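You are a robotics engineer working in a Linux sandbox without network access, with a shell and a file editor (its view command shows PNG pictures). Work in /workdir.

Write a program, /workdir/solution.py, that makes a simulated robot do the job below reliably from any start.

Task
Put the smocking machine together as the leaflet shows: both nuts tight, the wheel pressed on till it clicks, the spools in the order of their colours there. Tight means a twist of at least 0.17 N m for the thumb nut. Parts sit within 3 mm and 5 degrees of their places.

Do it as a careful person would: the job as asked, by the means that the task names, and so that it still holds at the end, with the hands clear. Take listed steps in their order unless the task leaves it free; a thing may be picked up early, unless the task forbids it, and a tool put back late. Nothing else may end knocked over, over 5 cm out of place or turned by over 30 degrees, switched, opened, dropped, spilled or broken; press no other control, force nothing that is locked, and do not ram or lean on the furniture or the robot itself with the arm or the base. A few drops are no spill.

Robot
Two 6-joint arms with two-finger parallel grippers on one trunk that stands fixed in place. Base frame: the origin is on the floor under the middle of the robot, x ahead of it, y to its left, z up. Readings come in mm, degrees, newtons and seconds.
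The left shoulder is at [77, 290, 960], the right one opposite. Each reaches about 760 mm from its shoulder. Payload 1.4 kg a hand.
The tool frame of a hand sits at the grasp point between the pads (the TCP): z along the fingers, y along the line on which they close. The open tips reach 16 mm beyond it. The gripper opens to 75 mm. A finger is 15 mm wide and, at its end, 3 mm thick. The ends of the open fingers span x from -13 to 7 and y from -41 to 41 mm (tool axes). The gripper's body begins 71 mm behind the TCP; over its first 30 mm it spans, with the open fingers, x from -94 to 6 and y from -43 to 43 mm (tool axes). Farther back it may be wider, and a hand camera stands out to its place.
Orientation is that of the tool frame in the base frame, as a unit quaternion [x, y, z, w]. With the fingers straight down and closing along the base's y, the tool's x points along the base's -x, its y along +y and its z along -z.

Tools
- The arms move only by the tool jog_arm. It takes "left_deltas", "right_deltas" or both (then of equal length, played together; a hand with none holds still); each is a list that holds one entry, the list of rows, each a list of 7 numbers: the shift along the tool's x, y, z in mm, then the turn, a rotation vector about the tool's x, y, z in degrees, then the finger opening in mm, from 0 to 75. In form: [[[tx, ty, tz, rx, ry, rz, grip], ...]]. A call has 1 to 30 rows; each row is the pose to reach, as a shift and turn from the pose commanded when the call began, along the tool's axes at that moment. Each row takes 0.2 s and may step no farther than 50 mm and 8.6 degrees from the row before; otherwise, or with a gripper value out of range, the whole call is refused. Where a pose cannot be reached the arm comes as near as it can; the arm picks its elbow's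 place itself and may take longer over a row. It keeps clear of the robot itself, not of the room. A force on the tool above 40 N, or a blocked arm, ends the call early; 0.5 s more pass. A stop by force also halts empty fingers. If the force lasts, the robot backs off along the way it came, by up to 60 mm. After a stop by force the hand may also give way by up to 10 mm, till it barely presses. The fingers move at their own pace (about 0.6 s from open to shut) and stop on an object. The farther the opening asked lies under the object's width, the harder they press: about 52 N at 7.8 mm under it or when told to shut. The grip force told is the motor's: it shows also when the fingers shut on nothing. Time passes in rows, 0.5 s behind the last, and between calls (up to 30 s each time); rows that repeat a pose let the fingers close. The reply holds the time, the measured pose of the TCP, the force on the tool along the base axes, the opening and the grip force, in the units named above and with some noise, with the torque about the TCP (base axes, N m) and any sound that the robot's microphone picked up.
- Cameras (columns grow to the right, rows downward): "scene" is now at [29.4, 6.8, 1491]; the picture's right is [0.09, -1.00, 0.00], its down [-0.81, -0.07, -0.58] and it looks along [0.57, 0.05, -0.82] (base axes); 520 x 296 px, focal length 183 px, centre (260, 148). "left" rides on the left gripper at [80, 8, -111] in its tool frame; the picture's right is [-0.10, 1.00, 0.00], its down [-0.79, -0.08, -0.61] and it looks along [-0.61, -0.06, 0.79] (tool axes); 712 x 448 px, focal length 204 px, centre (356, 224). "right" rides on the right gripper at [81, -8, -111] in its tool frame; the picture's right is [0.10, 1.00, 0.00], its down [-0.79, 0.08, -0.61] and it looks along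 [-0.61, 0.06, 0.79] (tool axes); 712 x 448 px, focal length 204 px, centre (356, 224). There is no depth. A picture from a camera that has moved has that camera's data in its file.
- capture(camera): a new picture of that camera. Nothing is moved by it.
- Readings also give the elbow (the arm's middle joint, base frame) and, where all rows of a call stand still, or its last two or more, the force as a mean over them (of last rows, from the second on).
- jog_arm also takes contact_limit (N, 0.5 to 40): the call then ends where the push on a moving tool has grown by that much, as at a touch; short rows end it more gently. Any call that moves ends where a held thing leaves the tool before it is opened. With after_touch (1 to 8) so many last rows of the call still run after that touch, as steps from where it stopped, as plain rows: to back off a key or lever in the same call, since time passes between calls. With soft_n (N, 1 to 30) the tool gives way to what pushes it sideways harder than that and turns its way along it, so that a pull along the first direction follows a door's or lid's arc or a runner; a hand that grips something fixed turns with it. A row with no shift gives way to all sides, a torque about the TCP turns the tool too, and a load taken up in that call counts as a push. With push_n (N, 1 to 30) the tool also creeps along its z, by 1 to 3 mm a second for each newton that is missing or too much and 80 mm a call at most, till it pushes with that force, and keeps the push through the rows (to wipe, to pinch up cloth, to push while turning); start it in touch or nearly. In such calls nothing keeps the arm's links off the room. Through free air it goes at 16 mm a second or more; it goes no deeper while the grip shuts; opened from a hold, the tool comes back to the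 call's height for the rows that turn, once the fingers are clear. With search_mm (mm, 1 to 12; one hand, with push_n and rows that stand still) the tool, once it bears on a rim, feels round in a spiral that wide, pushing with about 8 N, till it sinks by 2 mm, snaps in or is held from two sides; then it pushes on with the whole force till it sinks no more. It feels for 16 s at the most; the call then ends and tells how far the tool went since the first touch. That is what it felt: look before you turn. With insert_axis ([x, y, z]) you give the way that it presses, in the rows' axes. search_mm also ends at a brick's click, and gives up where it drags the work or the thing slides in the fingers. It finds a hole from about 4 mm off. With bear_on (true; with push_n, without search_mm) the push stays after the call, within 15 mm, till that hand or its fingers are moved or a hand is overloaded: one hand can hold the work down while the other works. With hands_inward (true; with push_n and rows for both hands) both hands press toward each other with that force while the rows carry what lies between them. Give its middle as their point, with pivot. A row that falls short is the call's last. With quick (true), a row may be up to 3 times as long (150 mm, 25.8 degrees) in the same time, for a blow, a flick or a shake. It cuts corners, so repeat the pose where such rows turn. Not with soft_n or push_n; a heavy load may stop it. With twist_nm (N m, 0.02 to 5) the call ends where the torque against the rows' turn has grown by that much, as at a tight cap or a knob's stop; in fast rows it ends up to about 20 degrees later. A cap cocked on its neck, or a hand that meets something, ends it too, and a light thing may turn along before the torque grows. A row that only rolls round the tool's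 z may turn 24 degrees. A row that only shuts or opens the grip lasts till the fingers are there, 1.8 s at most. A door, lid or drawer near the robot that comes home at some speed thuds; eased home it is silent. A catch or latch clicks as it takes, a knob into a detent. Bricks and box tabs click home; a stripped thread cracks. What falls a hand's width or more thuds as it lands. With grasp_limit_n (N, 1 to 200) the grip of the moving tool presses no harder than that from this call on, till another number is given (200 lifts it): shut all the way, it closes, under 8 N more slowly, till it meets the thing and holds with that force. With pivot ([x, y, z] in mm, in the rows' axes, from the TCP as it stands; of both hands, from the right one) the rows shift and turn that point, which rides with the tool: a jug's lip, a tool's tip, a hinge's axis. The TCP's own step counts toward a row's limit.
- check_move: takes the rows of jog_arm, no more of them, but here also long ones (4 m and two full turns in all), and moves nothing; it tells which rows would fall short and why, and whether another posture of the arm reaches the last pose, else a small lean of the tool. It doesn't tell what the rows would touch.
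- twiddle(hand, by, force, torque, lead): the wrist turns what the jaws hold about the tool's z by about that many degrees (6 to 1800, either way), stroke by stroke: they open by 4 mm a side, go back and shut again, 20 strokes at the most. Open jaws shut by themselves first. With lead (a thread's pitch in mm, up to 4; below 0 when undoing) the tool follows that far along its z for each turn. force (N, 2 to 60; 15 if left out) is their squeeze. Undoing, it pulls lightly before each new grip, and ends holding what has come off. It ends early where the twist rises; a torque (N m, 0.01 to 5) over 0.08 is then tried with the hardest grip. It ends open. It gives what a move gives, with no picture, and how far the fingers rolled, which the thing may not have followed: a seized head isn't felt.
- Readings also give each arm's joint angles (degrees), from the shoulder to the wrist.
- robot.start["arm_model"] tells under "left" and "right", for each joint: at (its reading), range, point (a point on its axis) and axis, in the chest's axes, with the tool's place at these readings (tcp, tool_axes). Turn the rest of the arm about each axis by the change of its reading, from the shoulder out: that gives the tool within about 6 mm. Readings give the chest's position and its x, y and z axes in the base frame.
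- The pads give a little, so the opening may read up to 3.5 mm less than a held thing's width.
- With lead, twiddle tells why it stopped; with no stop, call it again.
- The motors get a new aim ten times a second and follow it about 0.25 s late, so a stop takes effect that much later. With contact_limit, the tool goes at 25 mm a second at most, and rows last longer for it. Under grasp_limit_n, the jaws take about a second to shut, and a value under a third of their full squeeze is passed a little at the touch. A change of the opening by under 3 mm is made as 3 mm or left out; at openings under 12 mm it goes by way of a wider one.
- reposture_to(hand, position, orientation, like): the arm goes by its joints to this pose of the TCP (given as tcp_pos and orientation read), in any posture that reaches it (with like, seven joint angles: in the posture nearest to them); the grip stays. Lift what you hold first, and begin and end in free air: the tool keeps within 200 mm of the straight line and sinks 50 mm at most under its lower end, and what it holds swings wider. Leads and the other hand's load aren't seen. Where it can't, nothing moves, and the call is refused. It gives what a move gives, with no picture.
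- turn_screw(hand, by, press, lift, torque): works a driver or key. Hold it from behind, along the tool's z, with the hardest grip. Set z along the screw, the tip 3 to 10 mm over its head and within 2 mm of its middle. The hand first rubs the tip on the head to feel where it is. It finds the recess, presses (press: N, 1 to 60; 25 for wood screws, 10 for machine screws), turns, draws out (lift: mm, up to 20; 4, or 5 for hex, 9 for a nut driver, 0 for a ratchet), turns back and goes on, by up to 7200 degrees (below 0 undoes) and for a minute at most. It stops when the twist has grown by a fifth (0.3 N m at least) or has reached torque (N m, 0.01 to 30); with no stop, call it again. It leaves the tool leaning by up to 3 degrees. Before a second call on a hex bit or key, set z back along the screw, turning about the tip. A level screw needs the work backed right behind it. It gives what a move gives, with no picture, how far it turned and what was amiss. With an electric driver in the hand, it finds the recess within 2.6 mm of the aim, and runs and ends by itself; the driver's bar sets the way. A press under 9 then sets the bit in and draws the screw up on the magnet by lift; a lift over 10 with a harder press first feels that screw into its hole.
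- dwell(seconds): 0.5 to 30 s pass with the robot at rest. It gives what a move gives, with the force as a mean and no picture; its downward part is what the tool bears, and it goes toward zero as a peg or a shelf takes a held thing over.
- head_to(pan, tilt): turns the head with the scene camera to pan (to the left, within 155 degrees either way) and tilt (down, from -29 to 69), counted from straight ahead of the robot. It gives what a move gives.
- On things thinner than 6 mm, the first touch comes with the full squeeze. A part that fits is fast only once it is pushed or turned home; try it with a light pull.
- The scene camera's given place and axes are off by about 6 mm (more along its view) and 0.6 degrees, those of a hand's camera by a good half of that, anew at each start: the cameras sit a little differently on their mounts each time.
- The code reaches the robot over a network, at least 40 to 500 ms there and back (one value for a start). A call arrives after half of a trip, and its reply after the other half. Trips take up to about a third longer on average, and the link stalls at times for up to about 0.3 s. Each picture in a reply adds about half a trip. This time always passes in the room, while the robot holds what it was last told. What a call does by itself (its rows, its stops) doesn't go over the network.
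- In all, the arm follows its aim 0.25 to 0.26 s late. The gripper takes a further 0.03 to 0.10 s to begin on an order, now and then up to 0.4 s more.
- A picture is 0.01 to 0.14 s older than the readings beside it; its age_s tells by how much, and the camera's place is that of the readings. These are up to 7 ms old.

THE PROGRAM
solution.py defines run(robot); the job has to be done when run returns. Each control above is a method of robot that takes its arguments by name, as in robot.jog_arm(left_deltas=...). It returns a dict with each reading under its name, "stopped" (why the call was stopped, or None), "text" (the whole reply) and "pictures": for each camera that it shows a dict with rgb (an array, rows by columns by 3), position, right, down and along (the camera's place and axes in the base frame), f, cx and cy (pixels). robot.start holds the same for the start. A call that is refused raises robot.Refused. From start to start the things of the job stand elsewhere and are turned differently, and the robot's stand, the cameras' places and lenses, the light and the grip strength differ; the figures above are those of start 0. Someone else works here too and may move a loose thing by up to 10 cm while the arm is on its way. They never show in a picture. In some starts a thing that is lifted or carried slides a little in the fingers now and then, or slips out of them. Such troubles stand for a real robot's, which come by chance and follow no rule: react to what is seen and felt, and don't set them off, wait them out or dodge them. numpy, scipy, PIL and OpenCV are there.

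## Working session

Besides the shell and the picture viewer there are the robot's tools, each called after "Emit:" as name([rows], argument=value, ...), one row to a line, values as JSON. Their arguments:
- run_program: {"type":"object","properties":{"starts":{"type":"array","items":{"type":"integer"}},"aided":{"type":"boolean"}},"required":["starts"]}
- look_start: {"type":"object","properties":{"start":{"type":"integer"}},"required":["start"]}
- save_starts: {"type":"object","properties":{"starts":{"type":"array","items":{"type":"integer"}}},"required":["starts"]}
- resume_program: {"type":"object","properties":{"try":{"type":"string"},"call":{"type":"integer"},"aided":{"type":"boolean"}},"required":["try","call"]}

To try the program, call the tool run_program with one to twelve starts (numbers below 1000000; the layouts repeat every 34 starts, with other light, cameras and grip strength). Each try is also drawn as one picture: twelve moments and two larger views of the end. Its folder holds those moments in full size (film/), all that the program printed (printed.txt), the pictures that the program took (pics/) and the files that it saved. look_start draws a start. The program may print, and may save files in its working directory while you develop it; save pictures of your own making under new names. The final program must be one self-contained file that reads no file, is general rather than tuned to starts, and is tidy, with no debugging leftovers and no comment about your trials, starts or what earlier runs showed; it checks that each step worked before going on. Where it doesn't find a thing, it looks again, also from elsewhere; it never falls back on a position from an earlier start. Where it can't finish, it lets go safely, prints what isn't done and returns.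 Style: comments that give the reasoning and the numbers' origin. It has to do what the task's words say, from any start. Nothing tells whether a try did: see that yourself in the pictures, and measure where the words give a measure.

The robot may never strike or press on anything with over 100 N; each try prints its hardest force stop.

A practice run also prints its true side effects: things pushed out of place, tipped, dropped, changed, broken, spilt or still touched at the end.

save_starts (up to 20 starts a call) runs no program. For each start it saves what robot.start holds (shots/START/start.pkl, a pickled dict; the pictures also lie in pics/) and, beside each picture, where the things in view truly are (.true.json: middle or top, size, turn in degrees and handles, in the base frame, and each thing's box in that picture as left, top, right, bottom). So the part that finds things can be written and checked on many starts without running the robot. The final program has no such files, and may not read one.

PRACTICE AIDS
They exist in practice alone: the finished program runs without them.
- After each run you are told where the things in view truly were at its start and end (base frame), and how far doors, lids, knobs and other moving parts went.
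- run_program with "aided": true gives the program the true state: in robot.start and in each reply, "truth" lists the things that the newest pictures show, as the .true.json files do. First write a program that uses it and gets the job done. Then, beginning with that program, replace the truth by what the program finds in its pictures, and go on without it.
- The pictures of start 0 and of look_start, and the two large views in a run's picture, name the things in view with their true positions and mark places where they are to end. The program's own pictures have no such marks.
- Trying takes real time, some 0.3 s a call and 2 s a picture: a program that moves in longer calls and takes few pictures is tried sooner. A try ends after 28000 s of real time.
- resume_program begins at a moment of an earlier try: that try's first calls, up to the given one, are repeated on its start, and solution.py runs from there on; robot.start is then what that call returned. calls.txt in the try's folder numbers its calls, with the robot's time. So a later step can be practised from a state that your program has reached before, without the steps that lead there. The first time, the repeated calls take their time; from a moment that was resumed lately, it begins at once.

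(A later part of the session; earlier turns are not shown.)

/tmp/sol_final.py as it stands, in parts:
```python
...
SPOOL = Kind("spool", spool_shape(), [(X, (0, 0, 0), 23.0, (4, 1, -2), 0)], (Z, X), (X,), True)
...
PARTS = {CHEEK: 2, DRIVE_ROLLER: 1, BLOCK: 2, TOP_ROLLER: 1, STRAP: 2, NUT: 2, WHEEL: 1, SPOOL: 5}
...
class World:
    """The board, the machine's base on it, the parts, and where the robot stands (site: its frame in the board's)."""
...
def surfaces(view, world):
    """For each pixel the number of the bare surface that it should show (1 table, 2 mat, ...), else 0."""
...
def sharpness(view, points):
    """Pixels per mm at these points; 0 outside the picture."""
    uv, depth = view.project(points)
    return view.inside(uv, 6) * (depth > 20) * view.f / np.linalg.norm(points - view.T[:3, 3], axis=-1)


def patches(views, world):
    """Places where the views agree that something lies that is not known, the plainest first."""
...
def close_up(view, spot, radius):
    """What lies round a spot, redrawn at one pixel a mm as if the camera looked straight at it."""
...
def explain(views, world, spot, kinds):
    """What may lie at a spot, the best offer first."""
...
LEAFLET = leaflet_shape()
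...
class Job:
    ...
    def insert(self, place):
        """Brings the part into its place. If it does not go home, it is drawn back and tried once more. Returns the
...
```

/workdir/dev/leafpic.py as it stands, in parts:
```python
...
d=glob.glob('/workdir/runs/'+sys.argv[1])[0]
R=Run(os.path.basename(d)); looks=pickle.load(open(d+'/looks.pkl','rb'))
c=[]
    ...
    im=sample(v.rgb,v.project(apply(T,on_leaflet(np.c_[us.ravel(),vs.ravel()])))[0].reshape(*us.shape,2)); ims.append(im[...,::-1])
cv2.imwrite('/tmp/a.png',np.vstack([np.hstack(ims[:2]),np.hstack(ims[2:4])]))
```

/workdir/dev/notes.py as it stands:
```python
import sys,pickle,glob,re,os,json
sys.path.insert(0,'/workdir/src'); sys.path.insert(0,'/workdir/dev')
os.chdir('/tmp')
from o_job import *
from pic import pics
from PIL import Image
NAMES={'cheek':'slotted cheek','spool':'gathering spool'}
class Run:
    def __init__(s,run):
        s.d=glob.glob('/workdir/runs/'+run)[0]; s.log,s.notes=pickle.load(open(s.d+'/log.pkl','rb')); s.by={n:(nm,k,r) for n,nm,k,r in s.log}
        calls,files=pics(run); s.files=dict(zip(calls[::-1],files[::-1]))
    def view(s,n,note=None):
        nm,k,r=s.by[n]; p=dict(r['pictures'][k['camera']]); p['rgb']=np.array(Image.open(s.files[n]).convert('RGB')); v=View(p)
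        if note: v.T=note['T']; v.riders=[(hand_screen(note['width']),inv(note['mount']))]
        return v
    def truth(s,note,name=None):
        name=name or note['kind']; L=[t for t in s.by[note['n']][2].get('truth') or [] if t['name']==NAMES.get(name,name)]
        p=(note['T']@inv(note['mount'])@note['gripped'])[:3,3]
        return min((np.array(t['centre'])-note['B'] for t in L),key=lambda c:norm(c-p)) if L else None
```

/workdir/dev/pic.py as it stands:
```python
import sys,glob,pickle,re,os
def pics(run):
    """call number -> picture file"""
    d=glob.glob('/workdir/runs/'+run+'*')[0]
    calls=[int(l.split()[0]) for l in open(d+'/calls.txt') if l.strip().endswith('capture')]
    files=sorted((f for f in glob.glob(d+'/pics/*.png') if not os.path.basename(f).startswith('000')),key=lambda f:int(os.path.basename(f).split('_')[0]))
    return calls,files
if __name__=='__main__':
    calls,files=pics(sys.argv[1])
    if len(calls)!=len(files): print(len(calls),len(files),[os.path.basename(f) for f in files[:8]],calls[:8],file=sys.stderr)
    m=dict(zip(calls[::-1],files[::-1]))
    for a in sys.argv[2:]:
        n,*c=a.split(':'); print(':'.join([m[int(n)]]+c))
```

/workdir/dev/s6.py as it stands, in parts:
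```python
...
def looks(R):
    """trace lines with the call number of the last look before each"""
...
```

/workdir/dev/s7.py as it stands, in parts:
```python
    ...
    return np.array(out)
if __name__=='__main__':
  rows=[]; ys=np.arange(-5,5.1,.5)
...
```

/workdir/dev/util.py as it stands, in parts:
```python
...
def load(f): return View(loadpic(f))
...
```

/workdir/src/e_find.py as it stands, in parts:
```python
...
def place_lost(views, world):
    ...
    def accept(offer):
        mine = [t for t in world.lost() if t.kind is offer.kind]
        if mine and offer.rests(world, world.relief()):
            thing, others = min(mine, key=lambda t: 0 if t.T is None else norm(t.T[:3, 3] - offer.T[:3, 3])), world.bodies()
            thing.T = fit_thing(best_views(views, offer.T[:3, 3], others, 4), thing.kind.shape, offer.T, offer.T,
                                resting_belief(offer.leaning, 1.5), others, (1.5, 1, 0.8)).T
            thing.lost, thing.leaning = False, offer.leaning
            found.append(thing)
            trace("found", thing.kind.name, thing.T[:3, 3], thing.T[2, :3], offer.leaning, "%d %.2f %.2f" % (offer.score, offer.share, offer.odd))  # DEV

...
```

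```bash
cd /workdir; sed -n '1000,1274p' runs/036_start310/trace.txt | grep -v "^look\|^  base\|^  miss\|^sits\|^tipped\|  hold" | cut -c1-150; export OMP_NUM_THREADS=1; cat > /tmp/t.py <<'E'
import sys; sys.path.insert(0,'/workdir/dev')
from notes import *
d='036_start310'; R=Run(d); looks=pickle.load(open(R.d+'/looks.pkl','rb')); p=np.array([-70.4,499.4,751.6]); ims=[]
for L in looks:
    if not 670<L['n']<940 or not L['located']: continue
    v=R.view(L['n']); v.T=L['T']; s=sharpness(v,p)
    if s>0.75:
        v.odd=np.zeros(v.rgb.shape[:2],np.float32); c=close_up(v,p,40); im=cv2.resize(c.rgb[...,::-1],None,fx=2.5,fy=2.5,interpolation=cv2.INTER_CUBIC); cv2.putText(im,'%d %.1f'%(L['n'],s),(3,14),0,.5,(0,0,255),1); ims.append(im)
ims=ims[:18]
while len(ims)%6: ims.append(ims[0]*0)
cv2.imwrite('/tmp/a.png',np.vstack([np.hstack(ims[k:k+6]) for k in range(0,len(ims),6)]))
E
python /tmp/t.py
```

```text
hanging spool 0.17 781 [-1.71  3.05 25.64 24.19  7.17  0.73]
colours [0.36 2.03 4.14]
TROUBLE spool 2 from the left the part for the spool 2 from the left is missing 708 1900.7
found spool [-70.45 498.76 751.58] [ 1. -0.  0.] False 103 0.61 0.85
TROUBLE spool 2 from the left a spool is missing 724 1946.7
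found spool [-21.01 301.93 764.14] [-0.01 -0.01  1.  ] False 144 0.78 0.93
found spool [ 77.18 164.12 763.9 ] [ 0.01 -0.    1.  ] False 109 0.73 0.67
found spool [-130.02  249.75  764.22] [-0.01 -0.02  1.  ] False 120 0.74 0.58
hanging spool 0.16 774 [ 1.24  4.33 24.36 25.66  0.8   0.1 ]
TROUBLE spool 2 from the left a spool is missing 796 2179.9
found spool [-70.46 499.35 751.54] [ 1. -0.  0.] False 102 0.61 0.85
TROUBLE spool 2 from the left a spool is missing 812 2224.8
found spool [-21.06 302.15 764.02] [-0.01  0.    1.  ] False 141 0.76 0.93
found spool [ 77.2  164.14 763.93] [ 0.01 -0.    1.  ] False 107 0.72 0.67
found spool [-129.83  249.62  764.34] [-0.   -0.02  1.  ] False 120 0.74 0.57
hanging spool 0.13 739 [  7.23  -0.52   2.62 -15.83  -4.14   0.35]
TROUBLE spool 3 from the left a spool is missing 884 2456.0
found spool [-70.59 499.41 751.51] [ 1. -0.  0.] False 101 0.59 0.86
TROUBLE spool 3 from the left a spool is missing 900 2500.4
found spool [-70.23 501.48 751.66] [ 1. -0. -0.] False 69 0.51 0.78
colours [0.36 1.99 4.17]
```

View /tmp/a.png

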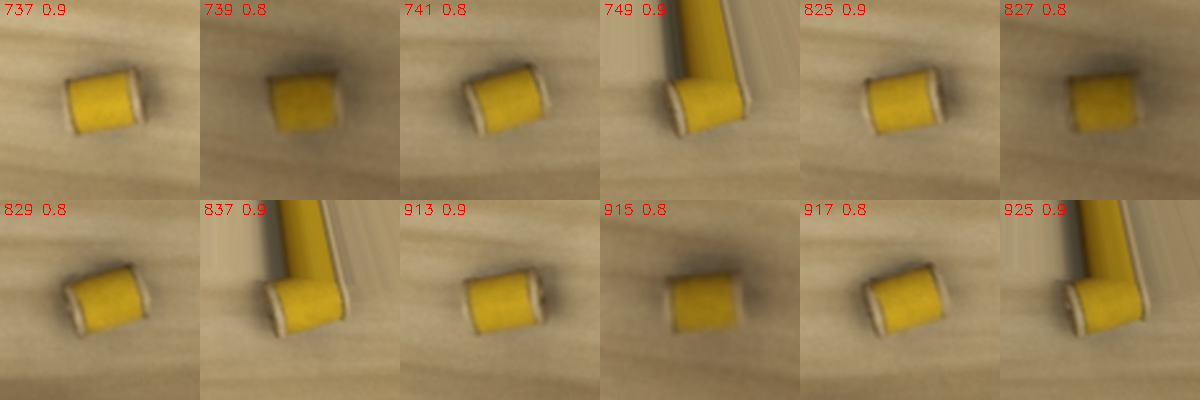

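```bash
cd /workdir; grep -n "spool is not where" runs/036_start310/trace.txt; sed -n '940,1030p' runs/036_start310/trace.txt | grep -v "^  base\|^  miss\|^sits\|^tipped\|  hold" | cut -c1-110 | awk '/^look/{n++; if(n%1==0) printf "%s/%s ", $3,$4; next} {print ""; print}'; export OMP_NUM_THREADS=1; cat > /tmp/t.py <<'E'
import sys; sys.path.insert(0,'/workdir/dev')
from notes import *
d='036_start310'; R=Run(d); looks=pickle.load(open(R.d+'/looks.pkl','rb')); p=np.array([-70.4,499.4,751.6])
w=World(np.eye(4)); 
for L in looks:
    if not 655<L['n']<760: continue
    v=R.view(L['n']); v.T=L['T']; s=sharpness(v,p)
    if s>0.3 or L['T'][1,3]>330: print(L['n'],L['located'],L['T'][:3,3].round(),'%.2f'%s,(surfaces(v,w)==2).sum())
E
python /tmp/t.py
```

```text
937:TROUBLE spool 2 from the left the spool is not where it was 635 1675.6
0.79/1093 0.84/988 0.81/1353 0.90/1367 0.86/1034 0.85/1038 0.80/617 0.81/1136 0.80/1362 0.90/1098 0.85/739 0.86/1332 0.86/1778 0.90/1049 0.81/1003 0.84/1635 0.86/1305 0.88/1157 0.89/1182 0.80/1217 0.87/890 0.85/1332 0.84/1009 0.85/640 0.85/1697 0.89/990 0.84/672 0.85/955 0.87/1107 0.88/1037 0.84/915 0.83/1182 
hanging spool 0.17 781 [-1.71  3.05 25.64 24.19  7.17  0.73]

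colours [0.36 2.03 4.14]

TROUBLE spool 2 from the left the part for the spool 2 from the left is missing 708 1900.7
0.81/1214 0.80/1099 0.85/987 0.81/1352 0.88/1046 0.83/894 661 True [-104.  440.  964.] 0.91 50932
663 True [-194.  440.  997.] 0.73 41893
665 True [-187.  272.  997.] 0.58 55931
681 True [-227.  518.  996.] 0.70 39318
683 True [-142.  372.  982.] 0.75 71538
685 True [-89. 491. 932.] 0.00 15560
687 True [-26. 378. 934.] 0.00 33650
690 True [-142.  -84.  978.] 0.32 91544
692 True [-229.  -60.  992.] 0.32 72276
704 True [-102.    9.  961.] 0.38 51517
706 True [-171.  -21.  980.] 0.35 61264
708 True [-121.  -76.  961.] 0.33 84007
716 True [-131.  -72.  979.] 0.33 91450
718 True [ -83. -132.  980.] 0.30 96668
720 True [-103.   13.  961.] 0.38 51997
722 True [-171.  -17.  977.] 0.36 60073
724 True [-123.  -74.  960.] 0.33 83602
732 True [-133.  -72.  979.] 0.33 91357
734 True [ -83. -130.  979.] 0.30 97359
737 True [-119.  532.  982.] 0.86 33015
739 True [-180.  488.  998.] 0.76 47261
741 True [-124.  442.  983.] 0.84 59070
749 True [-104.  439.  965.] 0.91 51263
751 True [-194.  438.  996.] 0.73 42395
753 True [-186.  271.  998.] 0.57 56482
```

```bash
cd /workdir; export OMP_NUM_THREADS=1; cat > dev/f1.py <<'E'
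from notes import *
K={k.name:k for k in PARTS}
def world_at(L):
    w=World(np.eye(4)); w.base=(w.base[0],L['base']); w.scenery=[(LEAFLET,T) for T in L['scenery']]
    for t,(n,T,f,h,l,le) in zip(w.things,L['things']): t.T,t.fitted,t.held,t.lost,t.leaning=T,f,h,l,le
    return w
def views_of(R,looks,a,b):
    out=[]
    for L in looks:
        if a<=L['n']<=b and L['located']: out.append(R.view(L['n'],L)); last=L
    return out,last
if __name__=='__main__':
    R=Run('036_start310'); looks=pickle.load(open(R.d+'/looks.pkl','rb'))
    for a,b in((640,680),(640,700),(728,742),(728,765),(816,830)):
        views,L=views_of(R,looks,a,b); w=world_at(L)
        for spot in patches(views,w):
            for o in explain(views,w,spot,[SPOOL])[:2]: print(a,b,spot,o.T[:3,3].round(1),o.T[2,:3].round(1),o.leaning,'%d %.2f %.2f'%(o.score,o.share,o.odd))
E
python dev/f1.py; grep -h "^found" runs/03[3-6]_*/trace.txt | awk '{print $2, $(NF-2), $(NF-1), $NF}' | awk '$3<0.6' | sort | head -60 | tr '\n' ';'
```

```text
640 680 [-72. 506. 744.] [-70.3 500.2 751.8] [ 1. -0.  0.] False 47 0.40 0.76
640 680 [-72. 506. 744.] [-69.5 498.3 751.8] [ 1. -0. -0.] False 44 0.39 0.77
640 680 [  32.  -158.   753.1] [  22.3 -146.9  760.7] [ 1.  0. -0.] False -36 0.19 -0.23
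640 700 [-72. 506. 744.] [-71.1 498.4 751.9] [1. 0. 0.] False 52 0.40 0.86
640 700 [-72. 506. 744.] [-69.6 497.4 751.8] [ 1. -0.  0.] False 46 0.38 0.79
640 700 [ 280. -288.  744.] [ 268.6 -301.7  751.8] [ 1. -0. -0.] False -32 0.20 -0.08
640 700 [ 280. -288.  744.] [ 268.6 -301.9  751.8] [ 1. -0.  0.] False -35 0.19 -0.09
728 742 [-72. 502. 744.] [-70.2 501.6 751.7] [1. 0. 0.] False 57 0.46 0.77
728 742 [-72. 502. 744.] [-70.  501.6 751.7] [ 1. -0.  0.] False 56 0.45 0.77
728 742 [-22.  304.  753.1] [-21.  302.  764.1] [-0. -0.  1.] False 144 0.78 0.93
728 742 [-14.  292.  753.1] [-21.  302.  764.1] [-0. -0.  1.] False 148 0.78 0.94
728 742 [-14.  292.  753.1] [-15.3 295.  760.8] [ 1.  0. -0.] False 31 0.34 0.70
728 742 [ 78.  160.  753.1] [ 77.  164.1 764. ] [-0.  0.  1.] False 102 0.75 0.62
728 742 [ 78.  160.  753.1] [ 76.1 165.5 768.1] [-0.2  0.4  0.9] True 48 0.50 0.69
728 742 [-130.   238.   753.1] [-130.1  249.8  764.3] [-0. -0.  1.] False 120 0.74 0.58
728 742 [-132.   260.   753.1] [-130.1  249.8  764.3] [-0. -0.  1.] False 118 0.73 0.57
728 765 [-72. 502. 744.] [-70.1 501.5 751.6] [ 1. -0.  0.] False 64 0.49 0.77
728 765 [-72. 502. 744.] [-70.1 501.5 751.7] [ 1. -0. -0.] False 63 0.48 0.77
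728 765 [  56.  -158.   753.1] [  41.2 -146.5  760.8] [ 1.  0. -0.] False -38 0.18 -0.23
728 765 [  30.  -158.   753.1] [  21.9 -147.2  760.8] [ 1. -0.  0.] False -33 0.21 -0.24
816 830 [-70. 500. 744.] [-70.3 501.4 751.8] [ 1. -0. -0.] False 59 0.46 0.80
816 830 [-70. 500. 744.] [-74.8 500.3 754.9] [-0. -0.  1.] False 32 0.33 0.86
816 830 [-22.  304.  753.1] [-21.  302.2 764. ] [-0.  0.  1.] False 141 0.76 0.93
816 830 [-14.  292.  753.1] [-21.  302.1 764. ] [-0.  0.  1.] False 143 0.76 0.93
816 830 [-14.  292.  753.1] [-15.  294.8 760.8] [ 1. -0. -0.] False 33 0.35 0.68
816 830 [ 78.  160.  753.1] [ 77.1 164.  764. ] [ 0. -0.  1.] False 102 0.74 0.61
816 830 [ 78.  160.  753.1] [ 75.7 166.1 768.3] [-0.2  0.5  0.9] True 45 0.47 0.66
816 830 [-130.   238.   753.1] [-129.9  249.6  764.3] [-0. -0.  1.] False 120 0.74 0.57
816 830 [-132.   260.   753.1] [-129.9  249.7  764.3] [-0. -0.  1.] False 120 0.74 0.56
bearing 51 0.53 0.61;bearing 52 0.50 0.83;bearing 52 0.52 0.50;bearing 57 0.52 0.69;bearing 63 0.53 0.77;bearing 65 0.54 0.90;bearing 67 0.55 0.77;bearing 68 0.56 0.69;bearing 70 0.56 0.90;bearing 70 0.58 0.59;bearing 72 0.55 0.95;bearing 72 0.59 0.71;bearing 73 0.57 0.79;bearing 74 0.56 0.90;bearing 74 0.58 0.75;bearing 75 0.58 0.72;bearing 75 0.59 0.76;bearing 76 0.59 0.76;bearing 83 0.59 0.88;bearing 83 0.59 0.93;drive 211 0.55 0.66;spool 101 0.59 0.86;spool 48 0.53 0.24;spool 63 0.50 0.72;spool 65 0.50 0.83;spool 66 0.58 0.06;spool 66 0.59 0.10;spool 67 0.50 0.82;spool 67 0.58 0.07;spool 69 0.51 0.78;spool 70 0.51 0.83;spool 71 0.51 0.88;spool 71 0.54 0.78;spool 71 0.59 0.18;spool 73 0.54 0.74;spool 74 0.57 0.78;spool 76 0.55 0.57;spool 78 0.54 0.85;spool 78 0.56 0.82;spool 78 0.58 0.80;spool 78 0.59 0.35;spool 87 0.57 0.77;spool 93 0.58 0.78;thumb 45 0.55 0.70;thumb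 45 0.59 0.66;top 158 0.53 0.38;top 58 0.54 0.34;
```

```bash
cd /workdir; wc -l src/*.py; cat src/e_find.py
```

```text
   105 src/a_geom.py
   102 src/b_joints.py
   124 src/c_shape.py
   283 src/d_parts.py
   264 src/e_find.py
   217 src/e_view.py
    54 src/f_board.py
    74 src/f_hand.py
   314 src/g_arm.py
    46 src/h_leaflet.py
   167 src/i_plan.py
   189 src/j_carry.py
   232 src/k_seat.py
   118 src/l_nut.py
    62 src/m_wheel.py
   116 src/n_search.py
   340 src/o_job.py
  2807 total
from e_view import *
# ----------------------------------------------------------------------------
# Finding parts: patches that stand out from the surface under them, then the kind and pose that explain their edges
# ----------------------------------------------------------------------------

TABLE_TOP = np.array([[-228.0, -590.0], [300.0, 650.0]])  # where parts are looked for: the free part of the table


def paint(labels, view, corners, value):
    """Fills the outline of a convex body into a picture of labels."""
    local = apply(inv(view.T), corners)
    front, behind = local[local[:, 2] >= 5], local[local[:, 2] < 5]
    if len(front):  # what lies behind the camera is cut off
        cuts = [a + (b - a) * (a[2] - 5) / (a[2] - b[2]) for a in front for b in behind]
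        local = np.vstack([front] + cuts)
        uv = view.centre + view.f * local[:, :2] / local[:, 2:]
        cv2.fillConvexPoly(labels, cv2.convexHull(np.round(uv).astype(np.int32)), value)


def surfaces(view, world):
    """For each pixel the number of the bare surface that it should show (1 table, 2 mat, ...), else 0."""
    labels = np.zeros(view.size[::-1], np.uint8)
    paint(labels, view, box_corners((*TABLE_TOP[0] + 2, TABLE), (*TABLE_TOP[1], TABLE)), 1)
    floors = world.floors()
    for number, (solid, T) in enumerate(floors, 2):
        lo, hi = solid.corners.min(0), solid.corners.max(0)
        inset = 5.5 if number == 2 else 1.0  # the mat has a wooden rim
        paint(labels, view, apply(T, solid.corners), 0)
        paint(labels, view, apply(T, box_corners((*lo[:2] + inset, hi[2]), (*hi[:2] - inset, hi[2]))), number)
    for shape, T in world.bodies() + [(s, view.T @ T) for s, T in view.riders]:
        for solid in shape.solids:
            if not any(solid is floor for floor, _ in floors):
                paint(labels, view, apply(T, solid.corners), 0)
    kernel = np.ones((5, 5), np.uint8)
    return np.where(cv2.erode(labels, kernel) == cv2.dilate(labels, kernel), labels, 0)


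def oddness(view, world):
    """For each pixel whether it differs from the surface round it: from -1 (no) to 1 (yes), 0 where there is no telling."""
    labels = surfaces(view, world)
    tone, odd = view.tone * np.float32([1, 2, 2]), np.zeros(labels.shape, np.float32)
    for number in np.unique(labels[labels > 0]):
        mine = labels == number
        usual = np.median(tone[mine], axis=0)
        for limit in (0.3, 0.15):  # wood grain and soft shadows stay under 0.15
            weight = (mine * (0.01 + (np.linalg.norm(tone - usual, axis=2) < limit))).astype(np.float32)
            usual = cv2.blur(tone * weight[..., None], (61, 61)) / (cv2.blur(weight, (61, 61))[..., None] + 1e-6)
        odd[mine] = np.clip((np.linalg.norm(tone - usual, axis=2)[mine] - 0.18) / 0.1, -1, 1)
    return odd


def sharpness(view, points):
    """Pixels per mm at these points; 0 outside the picture."""
    uv, depth = view.project(points)
    return view.inside(uv, 6) * (depth > 20) * view.f / np.linalg.norm(points - view.T[:3, 3], axis=-1)


def patches(views, world):
    """Places where the views agree that something lies that is not known, the plainest first."""
    x, y = np.meshgrid(*[np.arange(lo, hi, 2.0) for lo, hi in TABLE_TOP.T], indexing="ij")
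    grid = np.stack([x, y, x], -1)
    grid[..., 2] = world.level(grid) + 4
    bare = world.relief().height(grid, 0) < grid[..., 2]
    total, weights = 0, 0
    for view in views:
        view.odd = oddness(view, world)
        uv = view.project(grid)[0]
        weight = bare * sharpness(view, grid).clip(0, 1.5) ** 3
        total = total + weight * sample(np.maximum(view.odd, 0), uv)
        weights = weights + weight * sample(np.abs(view.odd), uv)
    mean = cv2.GaussianBlur(total, (0, 0), 2.5) / (cv2.GaussianBlur(weights, (0, 0), 2.5) + 0.05)
    mean *= cv2.GaussianBlur(np.float32(bare), (0, 0), 2.5)
    patches.map = mean  # DEV
    peaks = (mean == cv2.dilate(mean, np.ones((5, 5)))) & (mean > 0.4)
    _, _, stats, middles = cv2.connectedComponentsWithStats(np.uint8(mean > 0.5))
    for column, row in middles[1:][stats[1:, cv2.CC_STAT_AREA] > 150]:  # a long part's peak may be far from its middle
        peaks[int(row), int(column)] = True
    return grid[peaks][distinct(mean[peaks], grid[peaks], 11, 30)] if peaks.any() else []


def best_views(views, point, others, count):
    """The views that show the surroundings of a point largest and least hidden."""
    near = point + box_corners((-9, -9, 0), (9, 9, 10))
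    worth = np.array([(sharpness(v, near).clip(0, 1.3) * ~v.hidden(near, others)).mean() for v in views])
    return [views[k] for k in np.argsort(-worth)[:count] if worth[k] > max(0.3, 0.4 * worth.max())]


def close_up(view, spot, radius):
    """What lies round a spot, redrawn at one pixel a mm as if the camera looked straight at it."""
    eye = view.T[:3, 3]
    R = swing(view.T[:3, 2], spot - eye) @ view.T[:3, :3]
    u, v = np.meshgrid(*[np.arange(-radius, radius) + 0.5] * 2)
    uv = view.project(spot + u[..., None] * R[:, 0] + v[..., None] * R[:, 1])[0]
    rgb = cv2.GaussianBlur(view.rgb, (0, 0), 0.35 * view.f / view.project(spot)[1])
    near = View(dict(rgb=sample(rgb, uv), position=eye, right=R[:, 0], down=R[:, 1], along=R[:, 2], f=norm(spot - eye), cx=radius, cy=radius))
    near.riders = [(shape, inv(near.T) @ view.T @ T) for shape, T in view.riders]
    near.odd = sample(view.odd, uv) * view.inside(uv)
    return near


def postures(kind, spot, world):
    """The ways in which a part may lie at a spot, as (pose, leaning). Next to a step it may lean on that, tipped
    over one of its own edges."""
    ways = circle(0 * Z, Z, 1.0, 24)[0]
    levels = world.level(spot + ways * 24)
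    uphill, found = unit((levels - levels.mean()) @ ways), []
    for rest in kind.rests:
        period = 0 if kind.round and abs(rest[2, 2]) > 0.9 else 180 if len(kind.flips) > 1 else 360
        reach = np.linalg.norm((kind.corners @ rest.T)[:, :2], axis=1).max()
        for yaw in np.linspace(0, period, int(np.radians(period) * reach / 4.5) + 1, endpoint=False):
            R = rot(Z, yaw)
            found += [(kind.resting(R @ rest, *spot[:2], level), False) for level in np.unique(levels)]
            for side, lean in itertools.product((R @ X, -R @ X, R @ Y, -R @ Y) if period else [uphill], (14, 30, 44)):
                if side @ uphill > 0.3:
                    found.append((kind.resting(rot(np.cross(side, Z), lean) @ R @ rest, *spot[:2], levels.min()), True))
    return found


def silhouette(view, shape, T):
    mask = np.zeros(view.size[::-1], np.uint8)
    for solid in shape.solids:
        paint(mask, view, apply(T, solid.corners), 1)
    return mask


def best_shift(views, kind, T, reach=16):
    """The score of the level shift of the pose T that agrees best with close-ups, and the shifted pose."""
    shifts = np.zeros(((reach + 1) ** 2, 3))
    shifts[:, :2], score = np.mgrid[-reach:reach + 1:2, -reach:reach + 1:2].reshape(2, -1).T, 0
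    for view in views:
        points, tangents, weights = view.edges([(kind.shape, T)])
        uv, normal = view.normals(points, tangents)
        k = np.round(np.arctan2(normal[:, 1], normal[:, 0]) * DIRECTIONS / np.pi).astype(int) % DIRECTIONS
        moves = view.project(T[:3, 3] + shifts)[0] - view.project(T[:3, 3])[0]
        at = np.round(uv + moves[:, None]).clip(0, view.size - 1).astype(int)
        score = score + (view.edge_maps(1.4)[k, at[..., 1], at[..., 0]] - 0.07) @ weights
        covered = cv2.matchTemplate(np.pad(view.odd, reach), np.float32(silhouette(view, kind.shape, T)), cv2.TM_CCORR)
        score = score + 0.02 * sample(covered, moves[None] + reach)[0]
    return score.max(), shifted(T, shifts[score.argmax()])


def resting_belief(leaning, doubt):
    """What is known of a part's pose before it is looked at: lying flat fixes its height and tilt."""
    return belief((doubt, doubt, 1.5 if leaning else 0.15), (6, 6, 2 * doubt) if leaning else (0.4, 0.4, 2 * doubt))


class Offer:
    """One explanation of a patch. Its score counts the pixels of edge that are found, less a third for each that
    should be, and a twentieth for each pixel of its area that stands out."""

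    def __init__(self, views, kind, T, leaning, others):
        fit = fit_thing(views, kind.shape, T, T, resting_belief(leaning, 4), others, (3, 2, 1.3, 0.9))
        masks = [silhouette(view, kind.shape, fit.T) > 0 for view in views]
        covered = sum(view.odd[mask].sum() for view, mask in zip(views, masks))
        self.kind, self.T, self.leaning, self.share = kind, fit.T, leaning, fit.share
        self.odd = covered / max(sum(mask.sum() for mask in masks), 1)
        self.score = (fit.found - fit.visible / 3 + covered / 20) / len(views) * (0.9 if leaning else 1)

    def rests(self, world, relief):
        """Whether a part can lie so: it touches what is under it, and is not inside anything but a thin peg."""
        cloud = apply(self.T, self.kind.cloud)
        above = cloud[:, 2] - relief.height(cloud, 0)
        if self.leaning:
            return (above < -2).mean() < 0.04 and (cloud[:, 2] - relief.height(cloud, 2))[cloud[:, 2] > cloud[:, 2].min() + 4].min() < 3
        return (above < -2).mean() < 0.08 and np.abs(world.level(self.T[:3, 3] + box_corners((-3, -3, 0), (3, 3, 0))) - cloud[:, 2].min()).min() < 1.5


def explain(views, world, spot, kinds):
    """What may lie at a spot, the best offer first."""
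    others, relief = world.bodies(), world.relief()
    radius = int(max(np.linalg.norm(kind.corners, axis=1).max() for kind in kinds)) + 26
    views = [close_up(view, spot, radius) for view in best_views(views, spot, others, 4)]
    if not views:
        return []
    others = [(shape, T) for shape, T in others if any(norm(apply(T, s.middle) - spot) < s.radius + 120 for s in shape.solids)]
    guesses = [(*best_shift(views[:3], kind, T), kind, leaning) for kind in kinds for T, leaning in postures(kind, spot, world)]
    guesses.sort(key=lambda guess: -guess[0])
    offers = [Offer(views, kind, T, leaning, others) for kind, leaning in itertools.product(kinds, (False, True))
              for score, T, *_ in [g for g in guesses if g[2] is kind and g[3] == leaning][:5] if score > max(0, 0.55 * guesses[0][0])]
    return sorted((offer for offer in offers if offer.rests(world, relief)), key=lambda offer: -offer.score)


def shade(view, points):
    """The logarithm of the red, green and blue at these points; the 8 keeps the grain of dark areas down."""
    return np.log(sample(view.rgb, view.project(points)[0][None])[0] + 8.0)


def thread_colour(views, world, spool):
    """The colour of a spool's thread. It is taken against the grey mat, since each camera has its own cast."""
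    round_it = circle(0 * Z, Z, 1.0, 36)[0]
    normals = np.tile(round_it, (5, 1)) @ spool.T[:3, :3].T
    points = apply(spool.T, np.vstack([round_it * 11.2 + Z * z for z in (-8, -4, 0, 4, 8)]))
    colours = []
    for view in views:
        facing = (normals * unit(view.T[:3, 3] - points)).sum(1) * sharpness(view, points) > 0.25
        seen = points[facing & ~view.hidden(points, world.bodies())]
        mat = view.rgb[surfaces(view, world) == 2] if len(seen) else []
        if len(mat) > 1000:
            colours.append(shade(view, seen) - np.log(np.median(mat, axis=0) + 8))
    return np.median(np.vstack(colours), axis=0) if colours else None


def check_loose(views, world):
    """Marks the loose parts as lost that the views should show well and don't. Returns them."""
    gone = []
    for thing in world.loose():
        others = world.bodies(but=thing)
        near = [view for view in best_views(views, thing.T[:3, 3], others, 3) if sharpness(view, thing.T[:3, 3]) > 0.6]
        if near:
            fit = fit_thing(near, thing.kind.shape, thing.T, thing.T, resting_belief(thing.leaning, 1.5), others, (2, 1.3, 0.9))
            if fit.visible > 70 and fit.share < 0.5: trace("  weak", thing.kind.name, thing.T[:3, 3], "%.2f %d" % (fit.share, fit.visible))  # DEV
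            if fit.visible > 70 and fit.share < 0.3:
                gone.append(thing)
    for thing in gone:
        thing.lost = True
    return gone


def check_holders(views, world):
    """Looks for lost parts in the board's rack, cradle and stand."""
    for kind, T in HOLDERS:
        thing = next((t for t in world.lost() if t.kind is kind), None)
        if thing and all(norm(t.T[:3, 3] - T[:3, 3]) > 15 for t in world.loose()):
            others = world.bodies()
            starts = [T @ pose(Z * slid) for slid in ((0, -6, 6, -12, 12) if kind in ROLLERS else (0,))]
            near = best_views(views, T[:3, 3], others, 4)
            fit = best_fit([fit_thing(near, kind.shape, start, start, belief((1, 1.5, 0.3), 0.5), others) for start in starts])
            trace("holder", kind.name, "%.2f %d" % (fit.share, fit.found), gap(fit.T, T))  # DEV
            if fit.share > 0.5 and fit.found > 100:
                thing.T, thing.lost, thing.leaning = fit.T, False, False


def place_lost(views, world):
    """Gives the lost parts their places, as far as the views show them. A part that is found hides its own patch
    and edges from the search for the next."""
    def accept(offer):
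        mine = [t for t in world.lost() if t.kind is offer.kind]
        if mine and offer.rests(world, world.relief()):
            thing, others = min(mine, key=lambda t: 0 if t.T is None else norm(t.T[:3, 3] - offer.T[:3, 3])), world.bodies()
            thing.T = fit_thing(best_views(views, offer.T[:3, 3], others, 4), thing.kind.shape, offer.T, offer.T,
                                resting_belief(offer.leaning, 1.5), others, (1.5, 1, 0.8)).T
            thing.lost, thing.leaning = False, offer.leaning
            found.append(thing)
            trace("found", thing.kind.name, thing.T[:3, 3], thing.T[2, :3], offer.leaning, "%d %.2f %.2f" % (offer.score, offer.share, offer.odd))  # DEV

    def taken(spot):
        return any(np.linalg.norm((apply(t.T, t.kind.cloud) - spot)[:, :2], axis=1).min() < 5 for t in found)

    check_holders(views, world)
    found = []
    for least_score in (70, 45):  # a part's outline scores 55 or more, shadows and the board's corners under 45
        doubtful = []
        for spot in patches(views, world) if world.lost() else []:
            kinds = [kind for kind in PARTS if any(t.kind is kind for t in world.lost())]
            for offer in explain(views, world, spot, kinds)[:1] if kinds and not taken(spot) else []:
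                if offer.score > 70 and offer.share > 0.6 and offer.odd > 0.5:
                    accept(offer)
                elif offer.score > least_score and offer.share > 0.5 and offer.odd > -0.1:
                    doubtful.append(offer)
        for offer in sorted(doubtful, key=lambda offer: -offer.score):
            accept(offer)
    for thing in found:
        if thing.kind is SPOOL:
            thing.colour = thread_colour(views, world, thing)
```

```bash
cd /workdir; cat src/j_carry.py
```

```text
from i_plan import *
# ----------------------------------------------------------------------------
# Taking, holding and leaving a part
# ----------------------------------------------------------------------------

GLIMPSE = 50  # pixels of a part's edges that are too few to tell anything


def sight(arm, thing, doubt=3.0):
    """Looks at a part that lies still, and corrects its place, unless the robot's beam hides it. Returns the view."""
    view, others = arm.look(), arm.world.bodies(but=thing)
    if view.located and thing.fitted and thing.kind in ROLLERS:  # one close view of its flutes tells less than is known
        return view
    spreads = (5, 3.5, 2.5, 1.5, 1, 0.8) if doubt > 1.5 else (2, 1.4, 1, 0.8)
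    starts = [thing.T]
    if thing.kind is NUT and not thing.fitted and doubt > 1.5:  # only its collar tells which way up it is; glare may have hidden that
        starts.append(thing.T @ pose(Z * 4.9 * (1 - thing.T[2, 2] ** 2), rot(X, 180)))
    fits = [fit_thing([view], thing.kind.shape, T, T, resting_belief(thing.leaning or thing.fitted, doubt), others, spreads) for T in starts]
    fit = fits[-1] if fits[-1].share > fits[0].share + 0.06 else fits[0]
    if len(fits) > 1: trace("  flip", "%.2f %.2f" % (fits[0].share, fits[1].share))  # DEV
    trace("sight", thing.kind.name, "%.2f %d" % (fit.share, fit.found), gap(fit.T, thing.T), arm.robot.true(thing.kind, fit.T))  # DEV
    arm.robot.show(view, [(thing.kind.shape, fit.T)], others)  # DEV
    least = 0.45 if doubt > 1.5 else 0.3  # a part that has just been seen may now lie in the hand's shadow
    if not view.located or fit.share < least and fit.visible > GLIMPSE:
        thing.lost = not thing.fitted
        raise Trouble("the %s is not where it was" % thing.kind.name)
    if fit.visible > GLIMPSE:
        thing.T = fit.T
    return view


def between_pads(grasp, planned):
    """The pose in the tool frame that shut pads give to a part at `grasp`: they centre it and turn it flat to
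    them. `planned` is the tool's pose in the part's frame, which tells the faces that they meet."""
    middle = apply(grasp @ planned, TIP_MIDDLE)
    grasp = turned(grasp, middle, swing(grasp[:3, :3] @ planned[:3, 1], Y))
    return shifted(grasp, -Y * middle[1])


def slack(tool, T, level, upright, turn):
    """The information matrix of the pose T of a part between the pads: at the fingertips it may have shifted by
    `level` and `upright` mm and turned by `turn` degrees, but only in the pads' plane."""
    lever = np.eye(6)
    lever[:3, 3:] = np.radians(np.cross(apply(tool, TIP_MIDDLE - 3 * Z) - T[:3, 3], np.eye(3)))
    return lever.T @ (belief((level, level, upright), turn) + belief((1e3, 0.15, 1e3), (0.2, 1e3, 0.2), tool)) @ lever


def past(tool, thing, more):
    """The tool drawn up, square to the line on which the fingers close, until their tips are `more` over the part."""
    above = apply(thing.T, thing.kind.corners)[:, 2].max() - apply(tool, TIP_MIDDLE)[2]
    return shifted(tool, unit(Z - tool[:3, 1] * tool[2, 1]) * (above + more))


def free_opening(relief, tool, width, least, most):
    """The widest opening, `least` to `most` mm over that width, to which the fingers sweep with room to spare."""
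    room = least
    while room + 4 <= min(most, FULL_OPENING - width) and all(HAND_CLOUD.clearance(relief, tool, width + room + more) >= 0 for more in (3, 7)):
        room += 4
    return min(width + room, FULL_OPENING)


def take(arm, thing, move):
    """Goes to the part, looks at it from just above, grips it, and notes how it lies in the hand."""
    kind, world, relief = thing.kind, arm.world, arm.world.relief(but=thing)
    planned, width = move.approach, kind.widths[move.grasp]
    thing.T = move.taken
    thing.missed.append(thing.T @ planned)  # until it has worked
    opening = free_opening(relief, thing.T @ planned, width, move.room, 20)
    arm.travel(arm.joints(past(thing.T @ planned, thing, HOVER)).clip(*JOINT_RANGE.T), opening)
    view = sight(arm, thing)
    if norm(gap(thing.T, move.taken) / [5, 5, 5, 30, 30, 30]) > 1 or check_loose([view], world):
        thing.missed.pop()
        raise Trouble("things have moved about the %s" % kind.name)
    arm.slide(past(thing.T @ planned, thing, 4))
    arm.settle(past(thing.T @ planned, thing, 4), 2.8)
    sight(arm, thing, 1.0)
    arm.slide(thing.T @ planned, 5.0)
    arm.settle(thing.T @ planned, 1.0)
    # While the part stands on its support, that fixes its distance from the camera better than its size does.
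    tool = sight(arm, thing, 1.0).T @ inv(arm.mount)
    arm.set_fingers(0.0, grasp_limit_n=200)
    trace("  width", arm.width, width, arm.force)  # DEV
    if not -4.5 < arm.width - width < 1.5:  # the pads give by up to 3.5 mm
        arm.set_fingers(opening)
        thing.lost = not thing.fitted
        raise Trouble("the fingers did not get hold of the %s" % kind.name)
    thing.missed.pop()
    arm.thing, arm.hold, arm.held_width, arm.load, thing.held = thing, move.grasp, arm.width, kind.weight, True
    arm.gripped = arm.grasp = between_pads(inv(tool) @ thing.T, kind.grasps[move.grasp])


def lift(arm):
    """Draws the held part straight up until it is clear of what it stood in."""
    cloud = apply(arm.tool() @ arm.grasp, arm.thing.kind.cloud)
    arm.slide(shifted(arm.tool(), Z * (6 - min(arm.world.relief().clearance(cloud, 3), 0))), 4.0)


def fit_slid(view, kind, tool, prior, others):
    """The best fit of a part that has turned between the pads, or slid down. That is by a few millimetres as a rule;
    lower poses, down to where the fingertips would lose it, count only if they account for more of the picture."""
    tips = apply(tool, TIP_MIDDLE)

    def fits(drop, likely):
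        starts = [shifted(turned(prior, tips, rot(tool[:3, 1], turn)), -Z * drop) for turn in (0, -10, 10)]
        return [fit_thing([view], kind.shape, start, likely, slack(tool, likely, 0.8, 4, 8), others) for start in starts]

    near = max((fit for drop in (0, 3.5, 7) for fit in fits(drop, prior)), key=lambda fit: fit.share)
    drops = np.arange(10.5, apply(prior, kind.corners)[:, 2].max() - tips[2], 3.5) if near.share < 0.65 else ()
    far = [fit for drop in drops for fit in fits(drop, shifted(prior, -Z * drop)) if fit.found > 1.1 * near.found]
    return max([near] + far, key=lambda fit: fit.share)


def check_hold(arm, free=True, margin=0.12):
    """Looks at the held part, and returns its pose as seen and the view. In free air it may have slid down or turned
    between the pads. One view tells little of distance, so that is believed only if it fits better by 0.12, or by the
    given margin for a slide of over 2.5 mm."""
    kind, view = arm.thing.kind, arm.look()
    tool, others = view.T @ inv(arm.mount), arm.world.bodies()
    prior = tool @ arm.gripped
    fit = fit_thing([view], kind.shape, prior, prior, slack(tool, prior, 0.3, 0.4, 0.4), others, (1.5, 1, 0.8))
    note = "%.2f %d" % (fit.share, fit.found); arm.robot.held(arm, view, free)  # DEV
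    free = free and fit.visible > GLIMPSE
    if free and fit.share < 0.87 - margin:
        slid = fit_slid(view, kind, tool, prior, others)
        note += " alt %.2f %d %s" % (slid.share, slid.found, gap(slid.T, prior).round(1))  # DEV
        margin = margin if norm(gap(slid.T, prior)[:3]) > 2.5 else 0.12
        if slid.share > max(fit.share + margin, 0.55) and slid.found > fit.found + 125 * margin:
            fit, arm.gripped = slid, inv(tool) @ slid.T
            note += " SLID"  # DEV
    trace("  hold", note, gap(fit.T, prior).round(1), arm.width, arm.force, arm.robot.true(kind, fit.T))  # DEV
    arm.robot.show(view, [(kind.shape, fit.T)] + arm.world.machine(), [], fit.T)  # DEV
    if free and fit.share < 0.25 or abs(arm.width - arm.held_width) > 3:
        raise Trouble("the %s does not sit in the fingers as it should" % kind.name)
    arm.grasp = inv(tool) @ fit.T
    return fit.T, view


def push(arm, T, foot, force, radius=0.0, way=-Z):
    """Brings the held part to the pose T and bears on along `way` with `force`. Meanwhile the hand circles by `radius`
    and turns a little to and fro, so that the part's point `foot` finds its way."""
    tool = T @ inv(arm.grasp)
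    at = apply(arm.grasp, foot)
    goal = arm.nearly(tool, at)
    count = 2 + int(norm(gap(tool, arm.tool())[:3]) / 4)
    aims = arm.commands(np.linspace(arm.q, goal, count + 1)[1:])[0]
    press = arm.give(goal, way * force, at=at)
    aims.append(aims[-1] + press / 2)
    slopes, centre = arm.slopes(goal, at), arm.neutral(goal) + press
    for k in range(1, 14) if radius else []:
        step = radius * np.r_[rot(way, 60 * k) @ np.roll(way, 1), way * np.sin(k * np.pi / 2) / 4]
        aims.append(centre + np.linalg.solve(slopes, step * min(k / 4, 1, (14 - k) / 4)))
    arm.send(aims + [centre] * 2)


def release(arm):
    """Lets go of the held part while still bearing on it, and draws the fingers up past it."""
    thing, tool = arm.thing, arm.tool()
    opening = free_opening(arm.world.relief(), tool, arm.width, RELEASE_ROOM + 1, 16)
    if not thing.fitted:
        thing.T = tool @ arm.grasp
    thing.held, thing.leaning, arm.thing, arm.load = False, False, None, 0.0
    arm.set_fingers(opening)
    arm.slide(past(tool, thing, 10), 5.0)


def put_down(arm, T):
    """Sets the held part down at the pose T, or as near over it as the fingers get, and sees where it has come to rest."""
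    thing = arm.thing
    arm.travel(arm.joints(shifted(T, Z * 10) @ inv(arm.grasp)).clip(*JOINT_RANGE.T))
    try:
        check_hold(arm)
    except Trouble:
        if arm.width < 3:  # if it is only held askew, it has to be put down all the more
            raise
    room = HAND_CLOUD.clearance(arm.world.relief(), T @ inv(arm.grasp), arm.width)
    if arm.force[2] < 20:
        push(arm, shifted(T, Z * np.clip(-room - 1, 0, 6)), 0 * Z, 2.0)
    else:  # more than friction can feign: it sits lower in the fingers than is seen, and is down already
        arm.send(arm.ease())
    release(arm)
    thing.T = pose((*thing.T[:2, 3], T[2, 3]), T[:3, :3])
    sight(arm, thing)


def lower(arm):
    """The last resort: lowers the held part onto whatever is under it, and lets go."""
    cloud = apply(arm.tool() @ arm.grasp, arm.thing.kind.cloud)
    arm.slide(shifted(arm.tool(), -Z * max(arm.world.relief().clearance(cloud, 0), 0)), 4.0)
    release(arm)
```

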